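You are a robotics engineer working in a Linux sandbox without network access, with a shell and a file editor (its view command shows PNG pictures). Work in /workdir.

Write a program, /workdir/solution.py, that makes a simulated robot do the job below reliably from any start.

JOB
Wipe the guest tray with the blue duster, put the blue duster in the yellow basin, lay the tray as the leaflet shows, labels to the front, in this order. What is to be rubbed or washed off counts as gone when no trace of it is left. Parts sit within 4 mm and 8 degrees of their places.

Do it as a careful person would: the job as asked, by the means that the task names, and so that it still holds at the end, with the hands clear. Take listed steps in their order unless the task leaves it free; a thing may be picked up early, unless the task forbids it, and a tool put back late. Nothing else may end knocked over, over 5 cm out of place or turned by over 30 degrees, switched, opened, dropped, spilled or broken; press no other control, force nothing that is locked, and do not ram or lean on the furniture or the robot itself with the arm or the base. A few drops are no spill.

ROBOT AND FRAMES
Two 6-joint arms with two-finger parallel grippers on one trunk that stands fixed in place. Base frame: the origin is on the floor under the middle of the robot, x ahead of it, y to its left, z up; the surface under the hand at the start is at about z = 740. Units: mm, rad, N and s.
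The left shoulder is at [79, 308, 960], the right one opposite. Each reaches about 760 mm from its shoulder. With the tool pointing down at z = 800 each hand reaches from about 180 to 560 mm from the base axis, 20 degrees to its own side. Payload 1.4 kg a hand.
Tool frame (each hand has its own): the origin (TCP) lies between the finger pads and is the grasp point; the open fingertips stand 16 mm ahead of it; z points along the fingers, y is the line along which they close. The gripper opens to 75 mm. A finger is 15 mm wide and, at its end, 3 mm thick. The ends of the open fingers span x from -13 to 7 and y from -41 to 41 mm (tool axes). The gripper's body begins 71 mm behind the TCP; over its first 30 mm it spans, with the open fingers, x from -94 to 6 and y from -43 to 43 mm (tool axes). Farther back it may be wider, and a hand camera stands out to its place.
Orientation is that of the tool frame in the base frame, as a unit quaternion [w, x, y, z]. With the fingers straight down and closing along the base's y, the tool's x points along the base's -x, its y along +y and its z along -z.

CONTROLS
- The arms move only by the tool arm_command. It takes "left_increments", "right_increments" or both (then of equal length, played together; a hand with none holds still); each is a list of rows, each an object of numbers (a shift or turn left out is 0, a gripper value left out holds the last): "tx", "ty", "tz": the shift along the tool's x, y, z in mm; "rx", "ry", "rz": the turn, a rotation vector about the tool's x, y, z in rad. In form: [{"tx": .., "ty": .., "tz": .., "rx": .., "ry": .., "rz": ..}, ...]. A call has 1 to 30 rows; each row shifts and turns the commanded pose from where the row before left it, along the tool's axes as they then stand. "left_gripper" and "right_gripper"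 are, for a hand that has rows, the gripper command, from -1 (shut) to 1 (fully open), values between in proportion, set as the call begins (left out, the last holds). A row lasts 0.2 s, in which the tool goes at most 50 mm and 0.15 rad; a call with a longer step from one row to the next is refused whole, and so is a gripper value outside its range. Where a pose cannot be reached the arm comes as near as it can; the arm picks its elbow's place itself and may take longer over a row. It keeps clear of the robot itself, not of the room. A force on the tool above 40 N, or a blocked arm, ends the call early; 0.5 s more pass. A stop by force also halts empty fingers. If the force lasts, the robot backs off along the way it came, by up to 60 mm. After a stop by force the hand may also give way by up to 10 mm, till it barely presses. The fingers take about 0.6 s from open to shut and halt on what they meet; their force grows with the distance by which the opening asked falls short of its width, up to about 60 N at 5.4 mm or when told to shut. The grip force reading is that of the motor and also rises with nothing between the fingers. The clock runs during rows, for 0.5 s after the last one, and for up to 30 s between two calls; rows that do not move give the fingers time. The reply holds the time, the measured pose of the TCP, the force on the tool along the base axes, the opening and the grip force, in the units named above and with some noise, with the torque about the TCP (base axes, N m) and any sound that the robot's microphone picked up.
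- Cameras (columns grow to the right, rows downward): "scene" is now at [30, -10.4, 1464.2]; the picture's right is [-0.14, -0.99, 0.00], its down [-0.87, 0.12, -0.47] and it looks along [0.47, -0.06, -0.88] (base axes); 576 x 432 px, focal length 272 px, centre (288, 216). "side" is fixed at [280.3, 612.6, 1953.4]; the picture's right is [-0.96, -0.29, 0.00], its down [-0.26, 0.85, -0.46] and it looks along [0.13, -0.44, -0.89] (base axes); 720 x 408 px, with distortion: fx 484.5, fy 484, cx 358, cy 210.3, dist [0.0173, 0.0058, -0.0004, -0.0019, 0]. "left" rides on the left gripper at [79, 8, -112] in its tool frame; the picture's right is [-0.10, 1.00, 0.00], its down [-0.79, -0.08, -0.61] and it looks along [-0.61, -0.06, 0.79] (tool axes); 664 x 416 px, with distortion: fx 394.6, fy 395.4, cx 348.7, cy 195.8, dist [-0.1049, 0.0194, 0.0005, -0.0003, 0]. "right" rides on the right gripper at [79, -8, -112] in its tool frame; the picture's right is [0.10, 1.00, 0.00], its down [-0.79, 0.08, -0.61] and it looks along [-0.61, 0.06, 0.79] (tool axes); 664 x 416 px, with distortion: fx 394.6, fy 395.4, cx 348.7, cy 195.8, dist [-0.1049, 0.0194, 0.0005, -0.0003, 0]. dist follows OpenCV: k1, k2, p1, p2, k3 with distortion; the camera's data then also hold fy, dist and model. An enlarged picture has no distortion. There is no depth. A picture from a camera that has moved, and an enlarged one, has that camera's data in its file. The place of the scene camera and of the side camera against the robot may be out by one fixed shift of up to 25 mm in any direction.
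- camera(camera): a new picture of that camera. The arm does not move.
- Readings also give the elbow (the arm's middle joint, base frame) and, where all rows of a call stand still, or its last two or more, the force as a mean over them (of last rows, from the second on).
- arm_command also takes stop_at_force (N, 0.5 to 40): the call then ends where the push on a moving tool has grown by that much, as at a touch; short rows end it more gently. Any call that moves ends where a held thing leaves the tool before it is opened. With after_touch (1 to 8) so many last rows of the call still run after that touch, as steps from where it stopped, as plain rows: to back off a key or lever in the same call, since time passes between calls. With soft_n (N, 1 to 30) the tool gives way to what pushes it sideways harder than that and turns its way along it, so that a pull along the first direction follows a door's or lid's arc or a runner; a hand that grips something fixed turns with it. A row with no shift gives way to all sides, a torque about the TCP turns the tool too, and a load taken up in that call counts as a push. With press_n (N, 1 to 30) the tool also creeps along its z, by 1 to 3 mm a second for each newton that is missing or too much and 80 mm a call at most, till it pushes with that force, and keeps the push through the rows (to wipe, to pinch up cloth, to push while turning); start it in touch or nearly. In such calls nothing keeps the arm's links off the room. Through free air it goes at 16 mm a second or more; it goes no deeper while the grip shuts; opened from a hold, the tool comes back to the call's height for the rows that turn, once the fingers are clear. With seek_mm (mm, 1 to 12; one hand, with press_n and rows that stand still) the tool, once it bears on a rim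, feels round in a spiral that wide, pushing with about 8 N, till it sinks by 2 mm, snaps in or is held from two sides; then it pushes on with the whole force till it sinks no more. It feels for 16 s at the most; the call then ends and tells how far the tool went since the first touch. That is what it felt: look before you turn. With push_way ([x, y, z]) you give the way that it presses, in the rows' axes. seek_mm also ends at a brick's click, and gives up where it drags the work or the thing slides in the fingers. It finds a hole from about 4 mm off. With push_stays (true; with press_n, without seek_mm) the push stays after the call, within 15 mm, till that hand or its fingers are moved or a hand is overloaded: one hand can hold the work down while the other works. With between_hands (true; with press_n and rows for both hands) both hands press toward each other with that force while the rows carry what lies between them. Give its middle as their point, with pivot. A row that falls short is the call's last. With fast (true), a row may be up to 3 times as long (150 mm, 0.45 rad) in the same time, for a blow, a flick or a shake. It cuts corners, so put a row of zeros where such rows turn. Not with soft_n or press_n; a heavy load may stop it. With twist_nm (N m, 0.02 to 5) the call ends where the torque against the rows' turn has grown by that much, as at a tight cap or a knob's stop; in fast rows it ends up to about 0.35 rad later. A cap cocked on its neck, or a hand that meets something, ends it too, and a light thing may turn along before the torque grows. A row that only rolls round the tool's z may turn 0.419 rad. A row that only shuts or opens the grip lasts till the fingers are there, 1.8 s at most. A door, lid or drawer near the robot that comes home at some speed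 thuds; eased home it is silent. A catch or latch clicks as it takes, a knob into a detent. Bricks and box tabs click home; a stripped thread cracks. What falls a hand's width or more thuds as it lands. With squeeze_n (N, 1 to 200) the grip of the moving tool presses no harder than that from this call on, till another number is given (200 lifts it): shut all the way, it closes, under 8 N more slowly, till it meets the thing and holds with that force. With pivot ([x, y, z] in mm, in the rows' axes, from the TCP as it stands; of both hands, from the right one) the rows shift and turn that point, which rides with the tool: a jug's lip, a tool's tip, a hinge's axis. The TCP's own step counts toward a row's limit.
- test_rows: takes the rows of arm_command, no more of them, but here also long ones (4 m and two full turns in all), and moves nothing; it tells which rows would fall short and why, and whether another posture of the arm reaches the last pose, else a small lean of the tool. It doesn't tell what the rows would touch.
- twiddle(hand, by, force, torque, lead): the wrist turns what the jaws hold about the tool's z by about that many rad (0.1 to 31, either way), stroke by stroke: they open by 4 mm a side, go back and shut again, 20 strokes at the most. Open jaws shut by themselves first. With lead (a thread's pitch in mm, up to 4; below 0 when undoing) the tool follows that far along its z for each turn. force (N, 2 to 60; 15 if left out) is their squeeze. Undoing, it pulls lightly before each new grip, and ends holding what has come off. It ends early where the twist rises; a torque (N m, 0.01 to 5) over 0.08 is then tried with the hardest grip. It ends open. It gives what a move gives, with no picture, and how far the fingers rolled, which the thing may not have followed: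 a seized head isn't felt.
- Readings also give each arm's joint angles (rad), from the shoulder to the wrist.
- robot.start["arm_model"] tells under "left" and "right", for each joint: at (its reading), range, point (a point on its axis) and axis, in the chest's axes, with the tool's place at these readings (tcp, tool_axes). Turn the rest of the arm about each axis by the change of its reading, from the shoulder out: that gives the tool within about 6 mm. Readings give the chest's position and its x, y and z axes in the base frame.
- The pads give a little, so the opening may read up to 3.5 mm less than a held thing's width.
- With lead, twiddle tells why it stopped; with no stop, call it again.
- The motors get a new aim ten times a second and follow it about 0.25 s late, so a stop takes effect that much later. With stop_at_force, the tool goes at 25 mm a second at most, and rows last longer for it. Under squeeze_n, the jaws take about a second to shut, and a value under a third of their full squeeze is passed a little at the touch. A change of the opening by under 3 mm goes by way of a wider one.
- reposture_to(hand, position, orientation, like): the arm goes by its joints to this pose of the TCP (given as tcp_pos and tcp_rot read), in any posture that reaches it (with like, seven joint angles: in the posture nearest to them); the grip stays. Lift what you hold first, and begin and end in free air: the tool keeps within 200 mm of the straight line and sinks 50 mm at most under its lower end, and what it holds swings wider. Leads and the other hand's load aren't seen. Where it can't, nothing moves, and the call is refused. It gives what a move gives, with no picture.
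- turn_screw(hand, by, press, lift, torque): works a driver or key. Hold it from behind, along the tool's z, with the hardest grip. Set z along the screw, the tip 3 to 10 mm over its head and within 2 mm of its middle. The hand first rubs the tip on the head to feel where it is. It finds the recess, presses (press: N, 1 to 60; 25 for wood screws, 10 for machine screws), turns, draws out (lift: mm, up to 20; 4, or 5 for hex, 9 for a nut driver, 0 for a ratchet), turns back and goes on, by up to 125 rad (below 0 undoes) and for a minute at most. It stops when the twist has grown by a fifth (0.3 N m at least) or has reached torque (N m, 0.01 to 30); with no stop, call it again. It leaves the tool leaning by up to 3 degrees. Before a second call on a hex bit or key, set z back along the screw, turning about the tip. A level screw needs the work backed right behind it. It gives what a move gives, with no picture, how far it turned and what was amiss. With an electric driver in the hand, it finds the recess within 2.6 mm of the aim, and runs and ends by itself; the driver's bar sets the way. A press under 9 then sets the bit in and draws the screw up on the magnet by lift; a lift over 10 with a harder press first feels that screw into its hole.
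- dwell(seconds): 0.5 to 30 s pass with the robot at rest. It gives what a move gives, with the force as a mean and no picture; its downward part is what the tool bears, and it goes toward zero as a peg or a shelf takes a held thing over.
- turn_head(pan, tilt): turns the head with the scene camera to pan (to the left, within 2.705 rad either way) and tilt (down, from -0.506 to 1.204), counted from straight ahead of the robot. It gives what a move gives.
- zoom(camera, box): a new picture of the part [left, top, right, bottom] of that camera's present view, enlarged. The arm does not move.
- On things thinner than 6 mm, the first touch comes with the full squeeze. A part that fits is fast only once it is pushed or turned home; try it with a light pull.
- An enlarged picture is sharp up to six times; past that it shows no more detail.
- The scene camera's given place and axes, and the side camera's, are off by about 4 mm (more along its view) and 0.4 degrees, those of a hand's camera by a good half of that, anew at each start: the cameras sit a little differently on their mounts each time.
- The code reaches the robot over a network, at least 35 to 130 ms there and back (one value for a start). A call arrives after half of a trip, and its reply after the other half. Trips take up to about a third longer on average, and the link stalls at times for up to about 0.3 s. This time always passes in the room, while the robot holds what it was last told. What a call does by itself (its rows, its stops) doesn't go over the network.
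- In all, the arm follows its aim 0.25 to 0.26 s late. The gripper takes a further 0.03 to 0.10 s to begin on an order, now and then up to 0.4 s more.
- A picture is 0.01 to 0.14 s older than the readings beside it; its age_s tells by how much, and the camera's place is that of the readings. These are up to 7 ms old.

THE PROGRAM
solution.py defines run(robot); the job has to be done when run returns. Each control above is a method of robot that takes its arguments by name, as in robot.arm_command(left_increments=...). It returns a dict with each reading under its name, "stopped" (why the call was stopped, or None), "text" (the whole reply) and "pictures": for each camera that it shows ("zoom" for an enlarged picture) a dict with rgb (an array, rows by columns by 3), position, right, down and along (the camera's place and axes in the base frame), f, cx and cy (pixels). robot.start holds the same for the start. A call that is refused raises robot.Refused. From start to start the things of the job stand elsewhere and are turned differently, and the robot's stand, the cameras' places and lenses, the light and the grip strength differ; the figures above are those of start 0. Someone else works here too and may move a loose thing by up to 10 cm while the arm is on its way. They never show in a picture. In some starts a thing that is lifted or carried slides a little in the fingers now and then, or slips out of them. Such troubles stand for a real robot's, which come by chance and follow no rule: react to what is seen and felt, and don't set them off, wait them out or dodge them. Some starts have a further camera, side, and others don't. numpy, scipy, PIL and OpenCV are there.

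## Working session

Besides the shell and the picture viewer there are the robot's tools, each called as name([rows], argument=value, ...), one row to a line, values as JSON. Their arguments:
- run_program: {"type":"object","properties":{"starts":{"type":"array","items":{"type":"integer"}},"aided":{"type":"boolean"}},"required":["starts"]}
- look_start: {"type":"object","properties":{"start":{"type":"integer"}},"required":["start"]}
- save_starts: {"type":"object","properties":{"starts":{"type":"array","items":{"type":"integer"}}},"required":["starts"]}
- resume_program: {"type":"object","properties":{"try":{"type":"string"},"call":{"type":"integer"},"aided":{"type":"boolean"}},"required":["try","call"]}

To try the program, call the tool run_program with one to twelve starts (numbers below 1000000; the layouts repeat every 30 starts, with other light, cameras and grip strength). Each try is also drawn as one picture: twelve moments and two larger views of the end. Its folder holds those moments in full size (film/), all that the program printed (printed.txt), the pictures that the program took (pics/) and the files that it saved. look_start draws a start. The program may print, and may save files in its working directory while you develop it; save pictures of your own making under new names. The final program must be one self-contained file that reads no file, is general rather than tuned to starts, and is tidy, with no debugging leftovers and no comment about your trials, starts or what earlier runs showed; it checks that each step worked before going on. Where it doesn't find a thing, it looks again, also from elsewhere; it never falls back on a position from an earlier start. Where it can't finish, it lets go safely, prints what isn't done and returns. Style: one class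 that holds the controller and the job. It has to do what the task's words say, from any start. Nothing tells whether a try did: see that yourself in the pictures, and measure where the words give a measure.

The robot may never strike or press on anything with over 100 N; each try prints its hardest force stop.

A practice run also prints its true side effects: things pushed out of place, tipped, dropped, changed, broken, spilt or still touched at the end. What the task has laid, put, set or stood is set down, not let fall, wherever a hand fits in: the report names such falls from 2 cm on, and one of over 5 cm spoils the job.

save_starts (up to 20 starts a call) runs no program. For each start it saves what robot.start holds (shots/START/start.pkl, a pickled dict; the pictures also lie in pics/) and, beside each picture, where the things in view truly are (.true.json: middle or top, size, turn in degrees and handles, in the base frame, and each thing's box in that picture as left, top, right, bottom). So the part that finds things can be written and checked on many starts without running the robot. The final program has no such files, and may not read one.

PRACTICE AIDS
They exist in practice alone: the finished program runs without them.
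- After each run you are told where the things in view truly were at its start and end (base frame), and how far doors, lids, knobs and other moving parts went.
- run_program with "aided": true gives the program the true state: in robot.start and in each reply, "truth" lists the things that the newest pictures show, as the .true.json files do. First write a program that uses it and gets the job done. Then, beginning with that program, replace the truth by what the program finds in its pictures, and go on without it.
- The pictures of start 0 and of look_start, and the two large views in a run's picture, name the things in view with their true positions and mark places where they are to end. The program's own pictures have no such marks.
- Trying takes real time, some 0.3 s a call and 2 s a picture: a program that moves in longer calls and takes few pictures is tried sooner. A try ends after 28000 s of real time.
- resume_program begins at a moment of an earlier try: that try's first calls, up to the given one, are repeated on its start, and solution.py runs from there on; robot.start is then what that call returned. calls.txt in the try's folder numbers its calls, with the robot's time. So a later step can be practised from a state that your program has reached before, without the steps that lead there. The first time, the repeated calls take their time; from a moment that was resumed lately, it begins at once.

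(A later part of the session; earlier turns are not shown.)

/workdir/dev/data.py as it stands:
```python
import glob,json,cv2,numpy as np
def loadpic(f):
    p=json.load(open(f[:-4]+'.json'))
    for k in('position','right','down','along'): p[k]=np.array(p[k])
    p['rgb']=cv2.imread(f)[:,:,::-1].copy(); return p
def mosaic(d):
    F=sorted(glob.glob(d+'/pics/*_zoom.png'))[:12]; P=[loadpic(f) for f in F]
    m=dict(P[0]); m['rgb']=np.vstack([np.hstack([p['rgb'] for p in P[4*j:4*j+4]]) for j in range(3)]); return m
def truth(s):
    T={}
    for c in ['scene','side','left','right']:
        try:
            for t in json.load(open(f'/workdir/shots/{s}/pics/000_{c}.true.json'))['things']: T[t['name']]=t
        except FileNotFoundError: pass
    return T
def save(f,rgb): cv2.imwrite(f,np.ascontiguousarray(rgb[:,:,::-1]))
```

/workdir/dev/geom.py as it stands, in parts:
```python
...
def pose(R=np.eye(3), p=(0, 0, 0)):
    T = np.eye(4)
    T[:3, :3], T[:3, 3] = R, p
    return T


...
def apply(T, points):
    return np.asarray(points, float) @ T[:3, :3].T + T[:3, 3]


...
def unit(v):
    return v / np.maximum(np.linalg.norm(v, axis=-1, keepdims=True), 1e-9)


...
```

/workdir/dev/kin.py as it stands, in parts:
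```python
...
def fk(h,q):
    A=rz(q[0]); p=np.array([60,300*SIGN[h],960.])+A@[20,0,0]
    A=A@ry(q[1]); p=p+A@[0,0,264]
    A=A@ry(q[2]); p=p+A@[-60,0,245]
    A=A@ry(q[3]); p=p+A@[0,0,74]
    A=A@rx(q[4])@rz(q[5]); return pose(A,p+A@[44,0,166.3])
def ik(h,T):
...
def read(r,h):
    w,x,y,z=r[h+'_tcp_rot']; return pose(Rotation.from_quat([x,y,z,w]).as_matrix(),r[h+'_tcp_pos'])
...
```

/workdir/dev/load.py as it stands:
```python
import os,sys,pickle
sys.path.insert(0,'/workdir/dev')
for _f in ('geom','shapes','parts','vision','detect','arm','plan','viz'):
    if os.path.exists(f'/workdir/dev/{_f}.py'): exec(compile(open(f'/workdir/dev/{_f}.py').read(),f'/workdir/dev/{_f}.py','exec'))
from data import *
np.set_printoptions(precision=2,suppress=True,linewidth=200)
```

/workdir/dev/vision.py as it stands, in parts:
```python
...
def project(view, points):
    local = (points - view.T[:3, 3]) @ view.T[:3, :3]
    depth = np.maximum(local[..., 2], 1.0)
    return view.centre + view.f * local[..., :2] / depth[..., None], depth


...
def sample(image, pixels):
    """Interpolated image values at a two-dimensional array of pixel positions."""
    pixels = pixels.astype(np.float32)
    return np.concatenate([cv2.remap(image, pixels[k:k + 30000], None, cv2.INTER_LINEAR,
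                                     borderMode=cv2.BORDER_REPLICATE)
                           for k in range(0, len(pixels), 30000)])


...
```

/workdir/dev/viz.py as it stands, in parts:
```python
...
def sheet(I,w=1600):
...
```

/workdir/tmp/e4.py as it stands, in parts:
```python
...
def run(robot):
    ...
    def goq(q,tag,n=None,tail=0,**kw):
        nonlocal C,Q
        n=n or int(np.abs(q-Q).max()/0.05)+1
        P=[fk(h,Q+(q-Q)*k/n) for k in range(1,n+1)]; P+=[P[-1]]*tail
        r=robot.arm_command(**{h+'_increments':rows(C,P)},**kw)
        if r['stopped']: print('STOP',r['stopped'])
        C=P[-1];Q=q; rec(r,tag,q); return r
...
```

run_program(starts=[1,3])

```text
start 1: the program crashed; ended at 96 s after 92 calls; force stops 0; side effects: none; picture: runs/009_start1/film.png
truly, at the start (base frame, mm): blue duster middle [346.0, -211.0, 750.0]; guest tray middle [386.0, 133.0, 750.0], turned -88.0 degrees; basin top [346.0, -211.0, 744.0], turned -85.0 degrees; teak bottle stand middle [299.0, 577.0, 752.0], turned 85.0 degrees; shampoo miniature middle [693.0, 410.0, 787.0], turned 79.0 degrees; conditioner miniature middle [394.0, 352.0, 787.0], turned 74.0 degrees; shower gel miniature middle [301.0, 411.0, 787.0], turned -9.0 degrees; body lotion miniature middle [412.0, 628.0, 787.0], turned -126.0 degrees; teak carton rack middle [518.0, 478.0, 755.0], turned -87.0 degrees; dental kit carton middle [618.0, 264.0, 790.0], turned -164.0 degrees; vanity kit carton middle [453.0, 510.0, 777.0], turned 146.0 degrees; shower cap carton middle [244.0, 420.0, 777.0], turned 85.0 degrees; grey soap dish middle [614.0, 523.0, 749.0], turned -38.0 degrees; wrapped guest soap middle [515.0, 626.0, 751.0], turned -126.0 degrees; teak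 coaster middle [529.0, -129.0, 748.0], turned 25.0 degrees; tooth glass middle [442.0, -365.0, 783.0], turned -84.0 degrees
truly, at the end (base frame, mm): blue duster middle [346.0, -211.0, 750.0]; guest tray middle [386.0, 133.0, 750.0], turned -88.0 degrees; basin top [346.0, -211.0, 744.0], turned -85.0 degrees; teak bottle stand middle [299.0, 577.0, 752.0], turned 85.0 degrees; shampoo miniature middle [693.0, 410.0, 787.0], turned 79.0 degrees; conditioner miniature middle [394.0, 352.0, 787.0], turned 74.0 degrees; shower gel miniature middle [301.0, 411.0, 787.0], turned -9.0 degrees; body lotion miniature middle [412.0, 628.0, 787.0], turned -126.0 degrees; teak carton rack middle [518.0, 478.0, 755.0], turned -87.0 degrees; dental kit carton middle [618.0, 264.0, 790.0], turned -164.0 degrees; vanity kit carton middle [453.0, 510.0, 777.0], turned 146.0 degrees; shower cap carton middle [244.0, 420.0, 777.0], turned 85.0 degrees; grey soap dish middle [614.0, 523.0, 749.0], turned -38.0 degrees; wrapped guest soap middle [515.0, 626.0, 751.0], turned -126.0 degrees; teak coaster middle [529.0, -129.0, 748.0], turned 25.0 degrees; tooth glass middle [442.0, -365.0, 783.0], turned -84.0 degrees
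[296.3, -408.8, 953.3] [-0.005, 0.003, 1.0, -0.01] [-0.36, 0.117, 0.0, 1.81, 1.218, 1.592, -0.354]
clock: 7.3
left_tcp_pos: [215.9, 512.7, 1008.9]
left_tcp_rot: [-0.006, -0.002, 1.0, 0.006]
left_force: [-1.1, 0.2, -0.6]
left_moment: [0.0, 0.02, 0.0]
left_finger_gap: 74.9
left_grasp_force: 0.0
left_
Traceback (most recent call last):
  File "solution.py", line 63, in run
    for i in range(36): goq(q0+rng.normal(0,0.025,6),'rnd%d'%k,n=(1,2,4)[i%3],tail=(0,0,0,2,2,2)[i%6])
                        ~~~^^^^^^^^^^^^^^^^^^^^^^^^^^^^^^^^^^^^^^^^^^^^^^^^^^^^^^^^^^^^^^^^^^^^^^^^^^^
  File "solution.py", line 51, in goq
    r=robot.arm_command(**{h+'_increments':rows(C,P)},**kw)
Refused: row 1 steps farther than a row can; nothing moved

start 3: the program crashed; ended at 99 s after 92 calls; force stops 0; side effects: none; picture: runs/009_start3/film.png
truly, at the start (base frame, mm): blue duster middle [365.0, -349.0, 750.0]; guest tray middle [416.0, 19.0, 750.0], turned -87.0 degrees; basin top [365.0, -349.0, 744.0], turned -88.0 degrees; teak bottle stand middle [263.0, 324.0, 752.0], turned 81.0 degrees; shampoo miniature middle [587.0, 522.0, 787.0], turned -40.0 degrees; conditioner miniature middle [785.0, 308.0, 787.0], turned 16.0 degrees; shower gel miniature middle [485.0, 303.0, 787.0], turned -78.0 degrees; body lotion miniature middle [285.0, 512.0, 787.0], turned 29.0 degrees; teak carton rack middle [602.0, 308.0, 755.0], turned -88.0 degrees; dental kit carton middle [378.0, 352.0, 790.0], turned -67.0 degrees; vanity kit carton middle [383.0, 253.0, 777.0], turned -69.0 degrees; shower cap carton middle [403.0, 495.0, 777.0], turned -30.0 degrees; grey soap dish middle [783.0, 232.0, 749.0], turned 10.0 degrees; wrapped guest soap middle [606.0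, 64.0, 751.0], turned -163.0 degrees; teak coaster middle [511.0, -227.0, 748.0], turned -87.0 degrees; tooth glass middle [609.0, -143.0, 783.0], turned -131.0 degrees
truly, at the end (base frame, mm): blue duster middle [365.0, -349.0, 750.0]; guest tray middle [416.0, 19.0, 750.0], turned -87.0 degrees; basin top [365.0, -349.0, 744.0], turned -88.0 degrees; teak bottle stand middle [263.0, 324.0, 752.0], turned 81.0 degrees; shampoo miniature middle [587.0, 522.0, 787.0], turned -40.0 degrees; conditioner miniature middle [785.0, 308.0, 787.0], turned 16.0 degrees; shower gel miniature middle [485.0, 303.0, 787.0], turned -78.0 degrees; body lotion miniature middle [285.0, 512.0, 787.0], turned 29.0 degrees; teak carton rack middle [602.0, 308.0, 755.0], turned -88.0 degrees; dental kit carton middle [378.0, 352.0, 790.0], turned -67.0 degrees; vanity kit carton middle [383.0, 253.0, 777.0], turned -69.0 degrees; shower cap carton middle [403.0, 495.0, 777.0], turned -30.0 degrees; grey soap dish middle [783.0, 232.0, 749.0], turned 10.0 degrees; wrapped guest soap middle [606.0, 64.0, 751.0], turned -163.0 degrees; teak coaster middle [511.0, -227.0, 748.0], turned -87.0 degrees; tooth glass middle [609.0, -143.0, 783.0], turned -131.0 degrees
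[237.6, -489.1, 1009.5] [-0.001, 0.002, 1.0, -0.003] [-0.703, 0.075, 0.0, 1.63, 1.433, 1.576, -0.7]
clock: 8.8
left_tcp_pos: [282.2, 428.8, 952.5]
left_tcp_rot: [-0.004, -0.002, 1.0, -0.001]
left_force: [-0.2, 0.4, -0.5]
left_moment: [-0.01, 0.01, -0.03]
left_finger_gap: 75.0
left_grasp_force: 0.1
l
Traceback (most recent call last):
  File "solution.py", line 63, in run
    for i in range(36): goq(q0+rng.normal(0,0.025,6),'rnd%d'%k,n=(1,2,4)[i%3],tail=(0,0,0,2,2,2)[i%6])
                        ~~~^^^^^^^^^^^^^^^^^^^^^^^^^^^^^^^^^^^^^^^^^^^^^^^^^^^^^^^^^^^^^^^^^^^^^^^^^^^
  File "solution.py", line 51, in goq
    r=robot.arm_command(**{h+'_increments':rows(C,P)},**kw)
Refused: row 1 steps farther than a row can; nothing moved
```

```bash
cd /workdir && head -c 600 runs/009_start1/calls.txt; sed -i 's/n=n or int(np.abs(q-Q).max()\/0.05)+1/n=max(n or 1,int(np.abs(q-Q).max()\/0.04)+1)/; s/print(r\[.text.\]\[:200\]); //' tmp/e4.py && cat dev/kin.py tmp/e4.py > solution.py
```

```text
1 4.2 s arm_command
2 5.4 s arm_command
3 6.6 s arm_command
4 7.3 s reposture_to
5 8.5 s arm_command
6 9.7 s arm_command
7 10.4 s arm_command
8 11.2 s arm_command
9 12.0 s arm_command
10 12.8 s arm_command
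11 13.5 s arm_command
12 14.3 s arm_command
13 15.1 s arm_command
14 15.9 s arm_command
15 16.6 s arm_command
16 17.4 s arm_command
17 18.2 s arm_command
18 18.9 s arm_command
19 19.7 s arm_command
20 20.4 s arm_command
21 21.2 s arm_command
22 21.9 s arm_command
23 22.7 s arm_command
24 23.5 s arm_command
25 24.2 s arm_command
26 25.0 s arm_command
27 25.7 s arm_command
28 26.5 s arm_comman
```

run_program(starts=[1,3])

```text
start 1: the program ran to its end; ended at 200 s after 185 calls; force stops 0; side effects: none; picture: runs/010_start1/film.png
truly, at the start (base frame, mm): blue duster middle [346.0, -211.0, 750.0]; guest tray middle [386.0, 133.0, 750.0], turned -88.0 degrees; basin top [346.0, -211.0, 744.0], turned -85.0 degrees; teak bottle stand middle [299.0, 577.0, 752.0], turned 85.0 degrees; shampoo miniature middle [693.0, 410.0, 787.0], turned 79.0 degrees; conditioner miniature middle [394.0, 352.0, 787.0], turned 74.0 degrees; shower gel miniature middle [301.0, 411.0, 787.0], turned -9.0 degrees; body lotion miniature middle [412.0, 628.0, 787.0], turned -126.0 degrees; teak carton rack middle [518.0, 478.0, 755.0], turned -87.0 degrees; dental kit carton middle [618.0, 264.0, 790.0], turned -164.0 degrees; vanity kit carton middle [453.0, 510.0, 777.0], turned 146.0 degrees; shower cap carton middle [244.0, 420.0, 777.0], turned 85.0 degrees; grey soap dish middle [614.0, 523.0, 749.0], turned -38.0 degrees; wrapped guest soap middle [515.0, 626.0, 751.0], turned -126.0 degrees; teak coaster middle [529.0, -129.0, 748.0], turned 25.0 degrees; tooth glass middle [442.0, -365.0, 783.0], turned -84.0 degrees
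truly, at the end (base frame, mm): blue duster middle [346.0, -211.0, 750.0]; guest tray middle [386.0, 133.0, 750.0], turned -88.0 degrees; basin top [346.0, -211.0, 744.0], turned -85.0 degrees; teak bottle stand middle [299.0, 577.0, 752.0], turned 85.0 degrees; shampoo miniature middle [693.0, 410.0, 787.0], turned 79.0 degrees; conditioner miniature middle [394.0, 352.0, 787.0], turned 74.0 degrees; shower gel miniature middle [301.0, 411.0, 787.0], turned -9.0 degrees; body lotion miniature middle [412.0, 628.0, 787.0], turned -126.0 degrees; teak carton rack middle [518.0, 478.0, 755.0], turned -87.0 degrees; dental kit carton middle [618.0, 264.0, 790.0], turned -164.0 degrees; vanity kit carton middle [453.0, 510.0, 777.0], turned 146.0 degrees; shower cap carton middle [244.0, 420.0, 777.0], turned 85.0 degrees; grey soap dish middle [614.0, 523.0, 749.0], turned -38.0 degrees; wrapped guest soap middle [515.0, 626.0, 751.0], turned -126.0 degrees; teak coaster middle [529.0, -129.0, 748.0], turned 25.0 degrees; tooth glass middle [442.0, -365.0, 783.0], turned -84.0 degrees
[296.3, -408.8, 953.3] [-0.005, 0.003, 1.0, -0.01] [-0.36, 0.117, 0.0, 1.81, 1.218, 1.592, -0.354]

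start 3: the program crashed; ended at 0 s after 1 calls; force stops 0; side effects: none; picture: runs/010_start3/film.png
truly, at the start (base frame, mm): blue duster middle [365.0, -349.0, 750.0]; guest tray middle [416.0, 19.0, 750.0], turned -87.0 degrees; basin top [365.0, -349.0, 744.0], turned -88.0 degrees; teak bottle stand middle [263.0, 324.0, 752.0], turned 81.0 degrees; shampoo miniature middle [587.0, 522.0, 787.0], turned -40.0 degrees; conditioner miniature middle [785.0, 308.0, 787.0], turned 16.0 degrees; shower gel miniature middle [485.0, 303.0, 787.0], turned -78.0 degrees; body lotion miniature middle [285.0, 512.0, 787.0], turned 29.0 degrees; teak carton rack middle [602.0, 308.0, 755.0], turned -88.0 degrees; dental kit carton middle [378.0, 352.0, 790.0], turned -67.0 degrees; vanity kit carton middle [383.0, 253.0, 777.0], turned -69.0 degrees; shower cap carton middle [403.0, 495.0, 777.0], turned -30.0 degrees; grey soap dish middle [783.0, 232.0, 749.0], turned 10.0 degrees; wrapped guest soap middle [606.0, 64.0, 751.0], turned -163.0 degrees; teak coaster middle [511.0, -227.0, 748.0], turned -87.0 degrees; tooth glass middle [609.0, -143.0, 783.0], turned -131.0 degrees
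truly, at the end (base frame, mm): blue duster middle [365.0, -349.0, 750.0]; guest tray middle [416.0, 19.0, 750.0], turned -87.0 degrees; basin top [365.0, -349.0, 744.0], turned -88.0 degrees; teak bottle stand middle [263.0, 324.0, 752.0], turned 81.0 degrees; shampoo miniature middle [587.0, 522.0, 787.0], turned -40.0 degrees; conditioner miniature middle [785.0, 308.0, 787.0], turned 16.0 degrees; shower gel miniature middle [485.0, 303.0, 787.0], turned -78.0 degrees; body lotion miniature middle [285.0, 512.0, 787.0], turned 29.0 degrees; teak carton rack middle [602.0, 308.0, 755.0], turned -88.0 degrees; dental kit carton middle [378.0, 352.0, 790.0], turned -67.0 degrees; vanity kit carton middle [383.0, 253.0, 777.0], turned -69.0 degrees; shower cap carton middle [403.0, 495.0, 777.0], turned -30.0 degrees; grey soap dish middle [783.0, 232.0, 749.0], turned 10.0 degrees; wrapped guest soap middle [606.0, 64.0, 751.0], turned -163.0 degrees; teak coaster middle [511.0, -227.0, 748.0], turned -87.0 degrees; tooth glass middle [609.0, -143.0, 783.0], turned -131.0 degrees
[237.6, -489.1, 1009.5] [-0.001, 0.002, 1.0, -0.003] [-0.703, 0.075, 0.0, 1.63, 1.433, 1.576, -0.7]
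Traceback (most recent call last):
  File "solution.py", line 57, in run
    if k==0: goq(q0,'free'); goq(q0+0.1,'free'); goq(q0,'free')
             ~~~^^^^^^^^^^^
  File "solution.py", line 51, in goq
    r=robot.arm_command(**{h+'_increments':rows(C,P)},**kw)
Refused: the rows must be a list of 1 to 30 entries
```

```bash
cd /workdir && cat > tmp/fr.py <<'E'
from load import *
import kin
L=pickle.load(open('../runs/010_start1/fr.pkl','rb'))
np.set_printoptions(precision=0,linewidth=200)
f=lambda a:' '.join('%4d'%round(x) for x in a*1000)
for i,l in enumerate(L):
    if i<12 or (l['tag'] in('tri0','dwell') and i%2==0) or (l['tag']=='rnd0' and i<85) or l['tag'] in('repost','big'):
        print('%-6s'%l['tag'],'dc',f(l['qc']-L[i-1]['qc']),' dq',f(l['q']-L[i-1]['q']),' lag',f(l['qc']-l['q']),np.round(l['F']))
E
./py ../tmp/fr.py
```

```text
start  dc -612  115 -328  215  -16 -1768  dq -608  105 -325  216   -5 -1771  lag    0    0    0    0    0    0 [-0.  1.  0.]
free   dc  866  653 -732   76  -21  360  dq  864  637 -724   74  -11  357  lag    2   16   -8    2  -10    3 [-3. -2. -1.]
free   dc  100  100  100  100  100  100  dq  100   94   97   85   81   98  lag    2   22   -5   17    9    5 [1. 1. 1.]
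free   dc -100 -100 -100 -100 -100 -100  dq  -91  -56 -110  -68  -79  -89  lag   -7  -22    5  -15  -12   -6 [-1. -0. -1.]
repost dc    0    0    0    0    0    0  dq   -2   -1    2   -5    0   -2  lag   -5  -21    3  -10  -12   -4 [ 0.  0. -0.]
big    dc  100  100  100  100  100  100  dq   89   71   89   84   80   88  lag    6    8   14    6    8    8 [2. 3. 0.]
big    dc -100 -100 -100 -100 -100 -100  dq  -94  -75  -78  -86  -78  -89  lag    0  -17   -8   -8  -14   -3 [ 0.  1. -1.]
tri0   dc    0    0    0    0    0    0  dq    0    2    0    2    0    0  lag    0  -19   -8  -10  -14   -3 [ 1.  0. -1.]
tri0   dc    4    4    4    4    4    4  dq    0   -2    0   -2   -2    0  lag    4  -13   -4   -4   -8    1 [ 0. -0. -0.]
tri0   dc    4    4    4    4    4    4  dq    4    0    0   -2    0    0  lag    4   -9    0    2   -4    5 [2. 1. 0.]
tri0   dc    4    4    4    4    4    4  dq    3   -2    5    0    2    1  lag    5   -3   -1    6   -2    8 [2. 0. 0.]
tri0   dc    4    4    4    4    4    4  dq    5    2    0    7    2    4  lag    4   -1    3    3    0    8 [-1. -1. -0.]
tri0   dc    4    4    4    4    4    4  dq    2   -2    9    2    0    2  lag    6    5   -2    5    4   10 [2. 1. 0.]
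tri0   dc    4    4    4    4    4    4  dq    6    0    2    2    3    6  lag    3   11    3    4    9    4 [ 0. -0.  1.]
tri0   dc    4    4    4    4    4    4  dq    2    2    8    3    2    0  lag    4   15   -8    9   12    7 [-3. -1. -0.]
tri0   dc    4    4    4    4    4    4  dq    5    0    0    2    4    6  lag    4   16    0    8   11    6 [ 0. -0.  0.]
tri0   dc   -4   -4   -4   -4   -4   -4  dq    0    0    0    0   -2   -2  lag    0   11   -4    5    6    3 [-1. -0.  0.]
tri0   dc   -4   -4   -4   -4   -4   -4  dq   -1    0   -5    0    0    0  lag   -3    1   -5   -3   -2   -5 [-2. -1. -0.]
tri0   dc   -4   -4   -4   -4   -4   -4  dq   -4    0  -11   -2   -1   -3  lag   -5   -7   -2   -6   -7   -8 [0. 0. 0.]
tri0   dc   -4   -4   -4   -4   -4   -4  dq   -4    2   -4    4   -2   -1  lag   -6  -15   -3   -9   -9  -11 [-1. -0.  0.]
tri0   dc   -4   -4   -4   -4   -4   -4  dq   -3   -6   -6   -5   -5   -7  lag   -4  -17   -4   -8   -4   -6 [2. 1. 0.]
tri0   dc   -4   -4   -4   -4   -4   -4  dq   -7   -4    0   -6   -5   -6  lag   -3  -20  -11   -8   -8   -7 [-0.  0. -1.]
tri0   dc   -4   -4   -4   -4   -4   -4  dq   -4   -9    0   -8   -6   -9  lag   -4  -14  -13   -2   -7   -5 [-1.  0. -1.]
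tri0   dc   -4   -4   -4   -4   -4   -4  dq   -9   -1    0   -4   -9   -5  lag   -3  -19  -11   -6   -8   -8 [-0. -0.  0.]
tri0   dc   -4   -4   -4   -4   -4   -4  dq   -4   -7   -3   -9   -2    0  lag   -6  -13   -7    0  -13  -11 [ 2.  1. -0.]
tri0   dc   -4   -4   -4   -4   -4   -4  dq   -4   -1   -2   -2    0  -10  lag   -5  -21   -6   -8  -10   -5 [-1.  0. -1.]
tri0   dc   -4   -4   -4   -4   -4   -4  dq   -1   -1  -17   -5   -3   -7  lag   -5  -22    7   -6  -10   -2 [2. 2. 0.]
tri0   dc   -4   -4   -4   -4   -4   -4  dq   -7   -5    0   -5   -9   -2  lag   -2  -19   -1   -5   -9   -8 [ 0.  0. -0.]
tri0   dc    4    4    4    4    4    4  dq    0    0   -2    2    2    0  lag   -2  -16    1   -5   -9   -1 [1. 0. 0.]
tri0   dc    4    4    4    4    4    4  dq    5   -2    3   -2    2    2  lag    1   -8    4    7   -3    5 [3. 1. 1.]
tri0   dc    4    4    4    4    4    4  dq    4    0    0    5    2    2  lag    5    0   10    4    5    6 [ 1.  0. -0.]
tri0   dc    4    4    4    4    4    4  dq    7   -2    2    2    2    9  lag    4    8    7    3   10    5 [-0. -1.  1.]
tri0   dc    4    4    4    4    4    4  dq    5    0    6    2    2    1  lag    4   14    1    8   11   10 [-0. -0.  1.]
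tri0   dc    4    4    4    4    4    4  dq    2    0    2    0    1    0  lag    6   14    6    9   14   11 [-1. -1.  0.]
dwell  dc    0    0    0    0    0    0  dq    0    0    2    0    0    0  lag    3   13    8    4   11    9 [0. 0. 0.]
dwell  dc    0    0    0    0    0    0  dq    0    0    0    0    0    0  lag    3   13    8    4   11    9 [-1. -0. -0.]
rnd0   dc    9   21    8  -33   23   11  dq    8   20    5  -19   25   19  lag    4   13   11  -10    8    2 [-0.  0.  1.]
rnd0   dc  -22   -6    1   40  -22    3  dq  -14    0    9   19   -7   -2  lag   -4    7    3   11   -6    6 [-1. -0.  0.]
rnd0   dc   -5  -19  -21    8    0  -21  dq   -5    1  -14   17    0  -11  lag   -4  -12   -4    2   -6   -4 [-0. -0.  0.]
rnd0   dc   -1   -2   12  -22   31   32  dq   -2   -1    0   -8   15   25  lag   -3  -14    8  -12   10    4 [ 1. -0.  0.]
rnd0   dc  -48  -41   -5   -4  -27  -20  dq  -48  -30    2   -7   -8  -16  lag   -3  -24    1   -9   -9    0 [1. 0. 1.]
rnd0   dc  121   19   -5   62   11   11  dq  117   -7    3   45    2   11  lag    0    2   -7    8    0    0 [ 1. -0. -1.]
rnd0   dc  -66  -13   14  -48  -47  -34  dq  -60   -3   19  -40  -34  -25  lag   -5   -8  -12    0  -13   -9 [-0. -0. -1.]
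rnd0   dc   11   18   -7    0   32    4  dq    4    1  -12    3    9   -1  lag    2    8   -7   -4   10   -3 [-1. -1.  0.]
rnd0   dc   17   46   10  -23   17    0  dq   14   44    5  -21   16    0  lag    4   10   -1   -6   11   -3 [-2. -2. -2.]
rnd0   dc    7  -49   15   20  -50    5  dq    7  -23   18    2  -28    1  lag    4  -16   -4   12  -10    1 [ 2.  2. -0.]
rnd0   dc  -21   34  -47  -27   36   -4  dq  -11    5  -39   -9   14    0  lag   -5   13  -13   -6   12   -3 [-2. -1. -0.]
rnd0   dc    5   12  -17   34   26    4  dq    0    7  -12   11   24    0  lag   -1   18  -17   17   13    1 [-1. -1. -0.]
rnd0   dc  -26    0   48   16  -39  -30  dq  -21    7   25   24  -17  -21  lag   -6   11    5    9   -9   -8 [ 1.  1. -0.]
rnd0   dc   18  -30   13  -18  -32    7  dq    9   -1    7   -1  -28    0  lag    3  -18   11   -7  -13    0 [ 2.  0. -1.]
rnd0   dc   25   28  -35   -5   52   42  dq   23    0  -16   -9   26   37  lag    5   10   -8   -3   13    4 [-1. -1.  0.]
rnd0   dc    0  -11   14   -6   15  -68  dq    1    0    2   -2   19  -56  lag    3   -1    3   -8    9   -8 [0. 0. 0.]
rnd0   dc  -25   -6  -33   15  -43   78  dq  -17    1  -21    5  -24   63  lag   -5   -7   -9    2   -9    7 [-2. -1. -1.]
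rnd0   dc    0   16   66    1   -6  -59  dq   -2    0   52    2   -9  -47  lag   -3    9    5    2   -6   -5 [-0.  1. -0.]
rnd0   dc   47  -20  -48   -6   17   59  dq   42    0  -42    2    5   49  lag    2  -11    0   -6    6    5 [-2. -1. -0.]
rnd0   dc  -43    3   -1    8  -21   -5  dq  -37    0   -2   -2   -7    0  lag   -4   -8    1    4   -8    0 [0. 0. 0.]
rnd0   dc   37  -38  -44    4   90  -42  dq   30  -24  -40    5   74  -33  lag    4  -22   -3    2    7   -9 [3. 1. 0.]
rnd0   dc  -69   53   41  -28  -72   38  dq  -61   16   28  -17  -53   27  lag   -5   15   10   -9  -12    3 [-0.  1. -0.]
rnd0   dc   21   -8   17   -8    1  -37  dq   10    1   16   -7   -3  -27  lag    6    6   10  -10   -8   -7 [-0. -0. -0.]
rnd0   dc   10  -35  -23   58    7   22  dq   11   -3   -5   36    0    8  lag    6  -26   -8   11   -2    7 [ 0. -0. -1.]
rnd0   dc   13   18   22  -26    8  -28  dq   12   -2    1   -5    2  -19  lag    6   -7   13   -9    5   -2 [0. 1. 1.]
rnd0   dc    8   -4  -21  -33  -17   70  dq    9    2    0  -33   -6   63  lag    5  -13   -8  -10   -6    5 [-2. -0. -1.]
repost dc -292 -736 1059 -287    3 1449  dq -286 -722 1049 -281    7 1438  lag   -2  -12   10   -9    5    6 [0. 0. 0.]
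big    dc  100  100  100  100  100  100  dq   94   73  104   85   96   97  lag    4   15    6    6    9    9 [ 0. -0.  0.]
big    dc -100 -100 -100 -100 -100 -100  dq  -91  -82  -83  -82  -82  -85  lag   -5   -3  -11  -12   -9   -6 [-1. -0. -1.]
dwell  dc    0    0    0    0    0    0  dq    0    2    0    0    0    0  lag    4    6    7    9   11    5 [ 0. -0.  1.]
```

```bash
cd /workdir && cat > tmp/fr.py <<'E'
from load import *
import kin
L=pickle.load(open('../runs/010_start1/fr.pkl','rb'))
f=lambda a:' '.join('%5.1f'%x for x in a)
S=[l for l in L if l['tag']=='tri0']; q0=S[0]['qc']
for l in S[:40]:
    qi=kin.ik('right',l['T']); Tc=kin.fk('right',l['qc']); Tq=kin.fk('right',l['q'])
    print('%3d'%round((l['qc']-q0)[0]*1000),'q',f((l['q']-q0)*1000),'| ik-q',f((qi-l['q'])*1000),'| pos-fk(q)',f(l['T'][:3,3]-Tq[:3,3]),'| cmd-pos',f(Tc[:3,3]-l['T'][:3,3]))
E
./py ../tmp/fr.py
```

```text
  0 q  -0.4  19.1   8.2  10.1  14.2   2.6 | ik-q   0.1  -0.8  -1.6  -0.4  -0.6   0.1 | pos-fk(q)   0.4   0.4   0.6 | cmd-pos   3.4   4.5   8.0
  4 q  -0.4  17.1   8.2   8.1  12.2   2.6 | ik-q   0.2   2.3  -2.9   1.3  -0.5   0.2 | pos-fk(q)   0.1   0.3  -0.3 | cmd-pos   0.8   3.9   6.0
  8 q   3.6  17.1   8.2   6.1  12.2   2.6 | ik-q  -0.4  -0.0   0.8   0.0  -0.0  -0.4 | pos-fk(q)  -0.1  -0.3  -0.1 | cmd-pos  -1.1   2.7   3.8
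 12 q   6.6  15.1  13.2   6.1  14.2   3.6 | ik-q  -1.2   1.0  -0.4  -0.3  -0.7   0.9 | pos-fk(q)   0.3  -0.2  -0.3 | cmd-pos  -2.5   2.3   2.1
 16 q  11.6  17.1  13.2  13.1  16.2   7.6 | ik-q   1.2   2.1  -2.9   1.5   0.8   0.1 | pos-fk(q)   0.0   0.4  -0.1 | cmd-pos  -2.3   0.8   0.2
 20 q  13.6  15.1  22.2  15.1  16.2   9.6 | ik-q  -0.1   1.6  -0.0  -0.3  -1.9  -1.2 | pos-fk(q)  -0.1   0.2  -0.6 | cmd-pos  -1.9   1.5  -0.5
 24 q  18.6  17.1  23.2  22.1  16.2  17.6 | ik-q  -0.1  -1.7   4.1  -2.2  -0.6  -0.2 | pos-fk(q)  -0.4  -0.2  -0.3 | cmd-pos  -1.2   0.6  -2.3
 28 q  24.6  17.1  25.2  24.1  19.2  23.6 | ik-q  -1.1   0.9  -0.1   0.4  -1.1  -1.1 | pos-fk(q)   0.0  -0.3  -0.3 | cmd-pos  -2.2  -0.8  -4.1
 32 q  29.6  19.1  36.2  24.1  22.2  28.6 | ik-q  -1.1  -0.1  -1.4   1.7   0.4  -0.9 | pos-fk(q)   0.3  -0.5   0.4 | cmd-pos  -1.5  -0.8  -3.9
 36 q  31.6  21.1  44.2  27.1  24.2  28.6 | ik-q  -0.5  -2.1   2.7  -2.0   1.1   2.0 | pos-fk(q)   0.1  -0.3   0.2 | cmd-pos  -1.1  -0.2  -3.6
 40 q  34.6  28.1  44.2  34.1  29.2  31.6 | ik-q  -0.2  -1.6   1.1  -0.4   2.0   2.3 | pos-fk(q)   0.1  -0.3   0.4 | cmd-pos  -1.5   0.3  -3.6
 44 q  39.6  28.1  44.2  36.1  33.2  37.6 | ik-q  -0.0  -0.3   0.4   0.1   0.8  -0.2 | pos-fk(q)  -0.0  -0.2   0.0 | cmd-pos  -2.7  -1.2  -5.2
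 48 q  43.6  33.1  48.2  39.1  40.2  42.6 | ik-q   0.3   1.8  -3.7   2.7  -0.1  -0.3 | pos-fk(q)   0.1   0.2   0.2 | cmd-pos  -3.2  -1.3  -4.9
 44 q  43.6  33.1  48.2  39.1  38.2  40.6 | ik-q  -0.3   0.6  -2.5   2.1   0.0   1.0 | pos-fk(q)   0.1  -0.0   0.4 | cmd-pos  -0.6  -1.0  -3.2
 40 q  39.6  35.1  46.2  39.1  38.2  40.6 | ik-q   0.3  -0.2  -0.7   1.0   0.3  -0.4 | pos-fk(q)  -0.1   0.0   0.3 | cmd-pos   1.0   0.4  -0.9
 36 q  38.6  35.1  41.2  39.1  38.2  40.6 | ik-q   0.1   0.6  -2.3   2.5  -0.4   0.2 | pos-fk(q)  -0.1   0.1   0.4 | cmd-pos   2.2   0.2   0.0
 32 q  36.6  35.1  41.2  36.1  36.2  38.6 | ik-q   0.7  -0.4  -1.4   1.1   1.1   0.6 | pos-fk(q)   0.1   0.2   0.5 | cmd-pos   3.7   0.5   2.1
 28 q  32.6  35.1  30.2  34.1  35.2  35.6 | ik-q   1.1  -0.5   0.2   1.1  -0.5   0.1 | pos-fk(q)  -0.5   0.3   0.2 | cmd-pos   3.1   0.2   2.4
 24 q  29.6  33.1  27.2  25.1  31.2  31.6 | ik-q  -0.7   1.8  -2.5   1.6  -0.3  -1.0 | pos-fk(q)   0.3  -0.2  -0.1 | cmd-pos   1.9  -0.1   4.1
 20 q  25.6  35.1  23.2  29.1  29.2  30.6 | ik-q   0.2  -0.3  -0.8  -0.1   1.9  -1.1 | pos-fk(q)   0.4  -0.1   0.3 | cmd-pos   3.7   1.2   5.5
 16 q  18.6  35.1  22.2  25.1  21.2  24.6 | ik-q   0.8  -0.7  -0.5   0.1   1.3   0.4 | pos-fk(q)   0.1   0.2   0.4 | cmd-pos   4.6   1.9   7.6
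 12 q  15.6  29.1  16.2  20.1  16.2  17.6 | ik-q   0.9  -0.6   1.9  -1.7   0.8   2.3 | pos-fk(q)  -0.2   0.3  -0.2 | cmd-pos   4.3   0.9   7.2
  8 q  13.6  28.1  15.2  18.1  17.2  16.6 | ik-q  -0.2   1.6  -3.8   3.3  -1.4   0.0 | pos-fk(q)  -0.0   0.2   0.3 | cmd-pos   5.4   1.6   8.3
  4 q   6.6  24.1  15.2  12.1  12.2  10.6 | ik-q   1.2   0.6  -0.4  -0.4   0.8   2.3 | pos-fk(q)  -0.1   0.5  -0.2 | cmd-pos   5.4   2.5   9.8
  0 q   3.6  19.1   9.2   6.1   9.2   9.6 | ik-q  -0.6  -1.2   2.1  -0.2  -2.0  -1.8 | pos-fk(q)  -0.4  -0.2   0.0 | cmd-pos   4.9   2.3   9.0
 -4 q  -0.4  10.1   9.2  -1.9   3.2   0.6 | ik-q   0.9   1.1  -0.9  -0.1   0.5  -1.2 | pos-fk(q)   0.0   0.3  -0.3 | cmd-pos   4.3   1.5   8.4
 -8 q  -0.4   8.1  -0.8  -1.9   5.2   0.6 | ik-q   0.5   0.5   1.2  -1.6  -0.4  -1.6 | pos-fk(q)  -0.0   0.2  -0.5 | cmd-pos   4.4   0.7   8.1
-12 q  -9.4   7.1  -0.8  -5.9  -3.8  -4.4 | ik-q   0.1   0.9  -3.8   3.5  -0.6  -0.2 | pos-fk(q)  -0.0   0.1   0.6 | cmd-pos   4.7   2.4   9.1
-16 q -10.4   0.1  -9.8 -10.9  -4.8  -9.4 | ik-q   0.9   1.2  -2.8   0.8   1.9  -1.2 | pos-fk(q)   0.4   0.2   0.1 | cmd-pos   3.2   0.8   7.5
-20 q -14.4  -6.9 -12.8 -19.9  -6.8  -9.4 | ik-q   1.8  -0.4   0.5  -0.8   2.4  -0.4 | pos-fk(q)  -0.1   0.3   0.0 | cmd-pos   2.6   0.3   6.8
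-24 q -19.4  -5.9 -19.8 -17.9 -17.8 -13.4 | ik-q  -0.6  -0.3   0.5  -0.1  -0.4  -1.5 | pos-fk(q)   0.1  -0.2   0.0 | cmd-pos   3.6   0.6   8.0
-28 q -23.4  -6.9 -21.8 -19.9 -17.8 -23.4 | ik-q   0.2  -2.0   3.5  -2.2   0.7  -0.9 | pos-fk(q)  -0.2  -0.1  -0.0 | cmd-pos   4.4   1.8   9.8
-32 q -30.4 -12.9 -25.8 -24.9 -22.8 -27.4 | ik-q   0.5   2.8  -4.7   2.3  -1.6   1.0 | pos-fk(q)   0.1   0.6  -0.0 | cmd-pos   3.2   1.8   9.1
-36 q -31.4 -13.9 -42.8 -29.9 -25.8 -34.4 | ik-q   0.0  -0.7  -0.3  -0.2   0.6   0.1 | pos-fk(q)   0.2   0.0   0.4 | cmd-pos   0.7   0.1   7.1
-40 q -35.4 -19.9 -42.8 -33.9 -25.8 -34.4 | ik-q  -0.7   1.5  -0.7   1.4  -2.2  -0.0 | pos-fk(q)  -0.2  -0.0  -0.4 | cmd-pos   1.6   0.9   8.0
-44 q -42.4 -24.9 -42.8 -38.9 -34.8 -36.4 | ik-q   0.8  -0.3   3.1  -2.4  -1.1   0.9 | pos-fk(q)  -0.4   0.5  -0.6 | cmd-pos   2.1   1.0   8.8
-48 q -42.4 -27.9 -42.8 -40.9 -36.8 -43.4 | ik-q   0.1   1.5  -2.1   2.0   1.3   1.0 | pos-fk(q)  -0.0  -0.1  -0.1 | cmd-pos   3.6   1.1   9.7
-44 q -42.4 -27.9 -44.8 -38.9 -34.8 -43.4 | ik-q   0.6   1.6  -1.8   1.6  -0.6   1.4 | pos-fk(q)  -0.2   0.4  -0.2 | cmd-pos   1.3   1.1   6.7
-40 q -42.4 -25.9 -42.8 -40.9 -34.8 -43.4 | ik-q   0.9  -0.7  -1.7   1.8  -0.6   1.7 | pos-fk(q)  -0.3   0.5   0.7 | cmd-pos  -1.0   1.2   4.5
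-36 q -37.4 -27.9 -39.8 -42.9 -32.8 -41.4 | ik-q   0.4   0.2  -2.1   2.7  -0.4   0.3 | pos-fk(q)  -0.3   0.1   0.4 | cmd-pos  -2.4   0.1   2.2
```

```bash
cd /workdir
cat > tmp/v.py <<'E'
from load import *
L=pickle.load(open('../runs/008_start4/close.pkl','rb'))
I=[]
for i,l in enumerate(L):
    if any(k in l['tag'] for k in('miniature','carton','guest soap')) and 'rack' not in l['tag'] and not l['tag'].startswith('h '):
        im=l['pic']['rgb']; H,W=im.shape[:2]
        im=im[H//2-100:H//2+100,W//2-85:W//2+85] if l['cam']=='scene' else im[10:-10,W//2-170:W//2+170]
        im=cv2.resize(im,(238,280),interpolation=cv2.INTER_CUBIC if l['cam']=='scene' else cv2.INTER_AREA); I.append((255*(im/255)**0.7).astype('u1')); print(i,l['tag'],end='; ')
save('/workdir/tmp/a.png',sheet(I,1910))
E
./py ../tmp/v.py
```

```text
14 shampoo miniature; 15 conditioner miniature; 16 shower gel miniature; 17 body lotion miniature; 19 dental kit carton; 20 vanity kit carton; 21 shower cap carton; 23 wrapped guest soap; 32 hz shampoo miniature; 34 hz conditioner miniature; 36 hz shower gel miniature; 38 hz body lotion miniature; 42 hz dental kit carton; 44 hz vanity kit carton; 46 hz shower cap carton; 50 hz wrapped guest soap; 
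```

View /workdir/tmp/a.png

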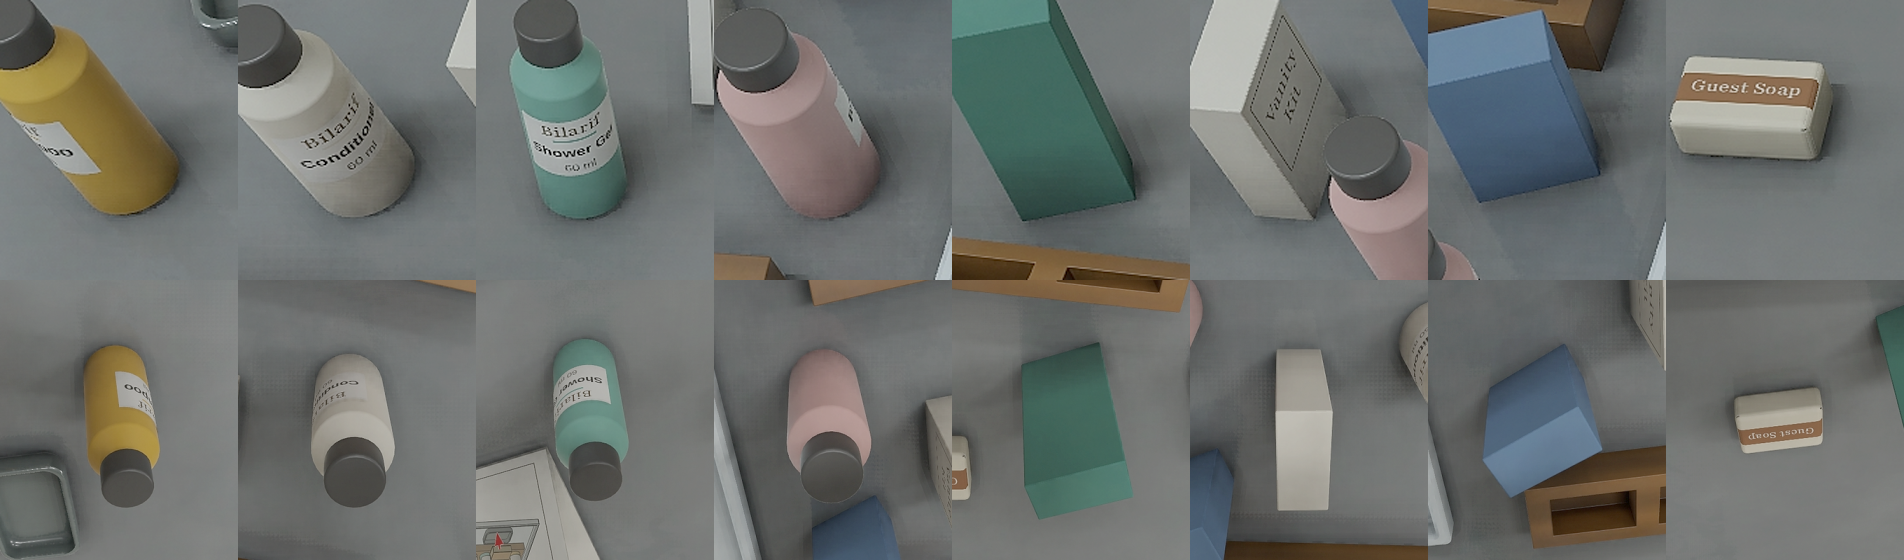

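```bash
cd /workdir && cat > tmp/v.py <<'E'
exec(open('/workdir/tmp/pm.py').read())
P,V,WS=pickle.load(open('/workdir/tmp/bundle.pkl','rb'))
# slim copy for later use
pickle.dump({v.s:v.T for v in V[:6]},open('/workdir/tmp/cams.pkl','wb'))
pickle.dump({s:[(o.name,o.kind,o.T) for o in W] for s,W in WS.items()},open('/workdir/tmp/worlds.pkl','wb'))
pickle.dump([(v.tag,v.T,v.f,v.centre,v.rgb.astype('u1')) for v in V[6:]],open('/workdir/tmp/closeups.pkl','wb'))
I=[]
for v in V:
    for o in WS[v.s]:
        if o.kind!='bottle' or (hasattr(v,'tag') and o.name not in v.tag): continue
        a,z=np.meshgrid(np.radians(np.arange(-120,120,1.)),np.arange(68,10,-0.4))
        N=np.stack([np.sin(a),-np.cos(a),0*a],-1); X=apply(o.T,N*17.5+z[...,None]*UP)
        im=sample(v.rgb,project(v,X)[0]); vis=dot(N@o.T[:3,:3].T,unit(v.T[:3,3]-X))>0.08
        if vis[:,50:190].mean()<0.15: continue
        im=(255*(im/255)**0.7*vis[...,None]).astype('u1'); im[:6,::20]=(255,0,0); im[20::25,:6]=(255,0,0); I.append(im)
save('/workdir/tmp/a.png',sheet(I,1700))
E
./py ../tmp/v.py && rm tmp/bundle.pkl
```

```text
(no output)
```

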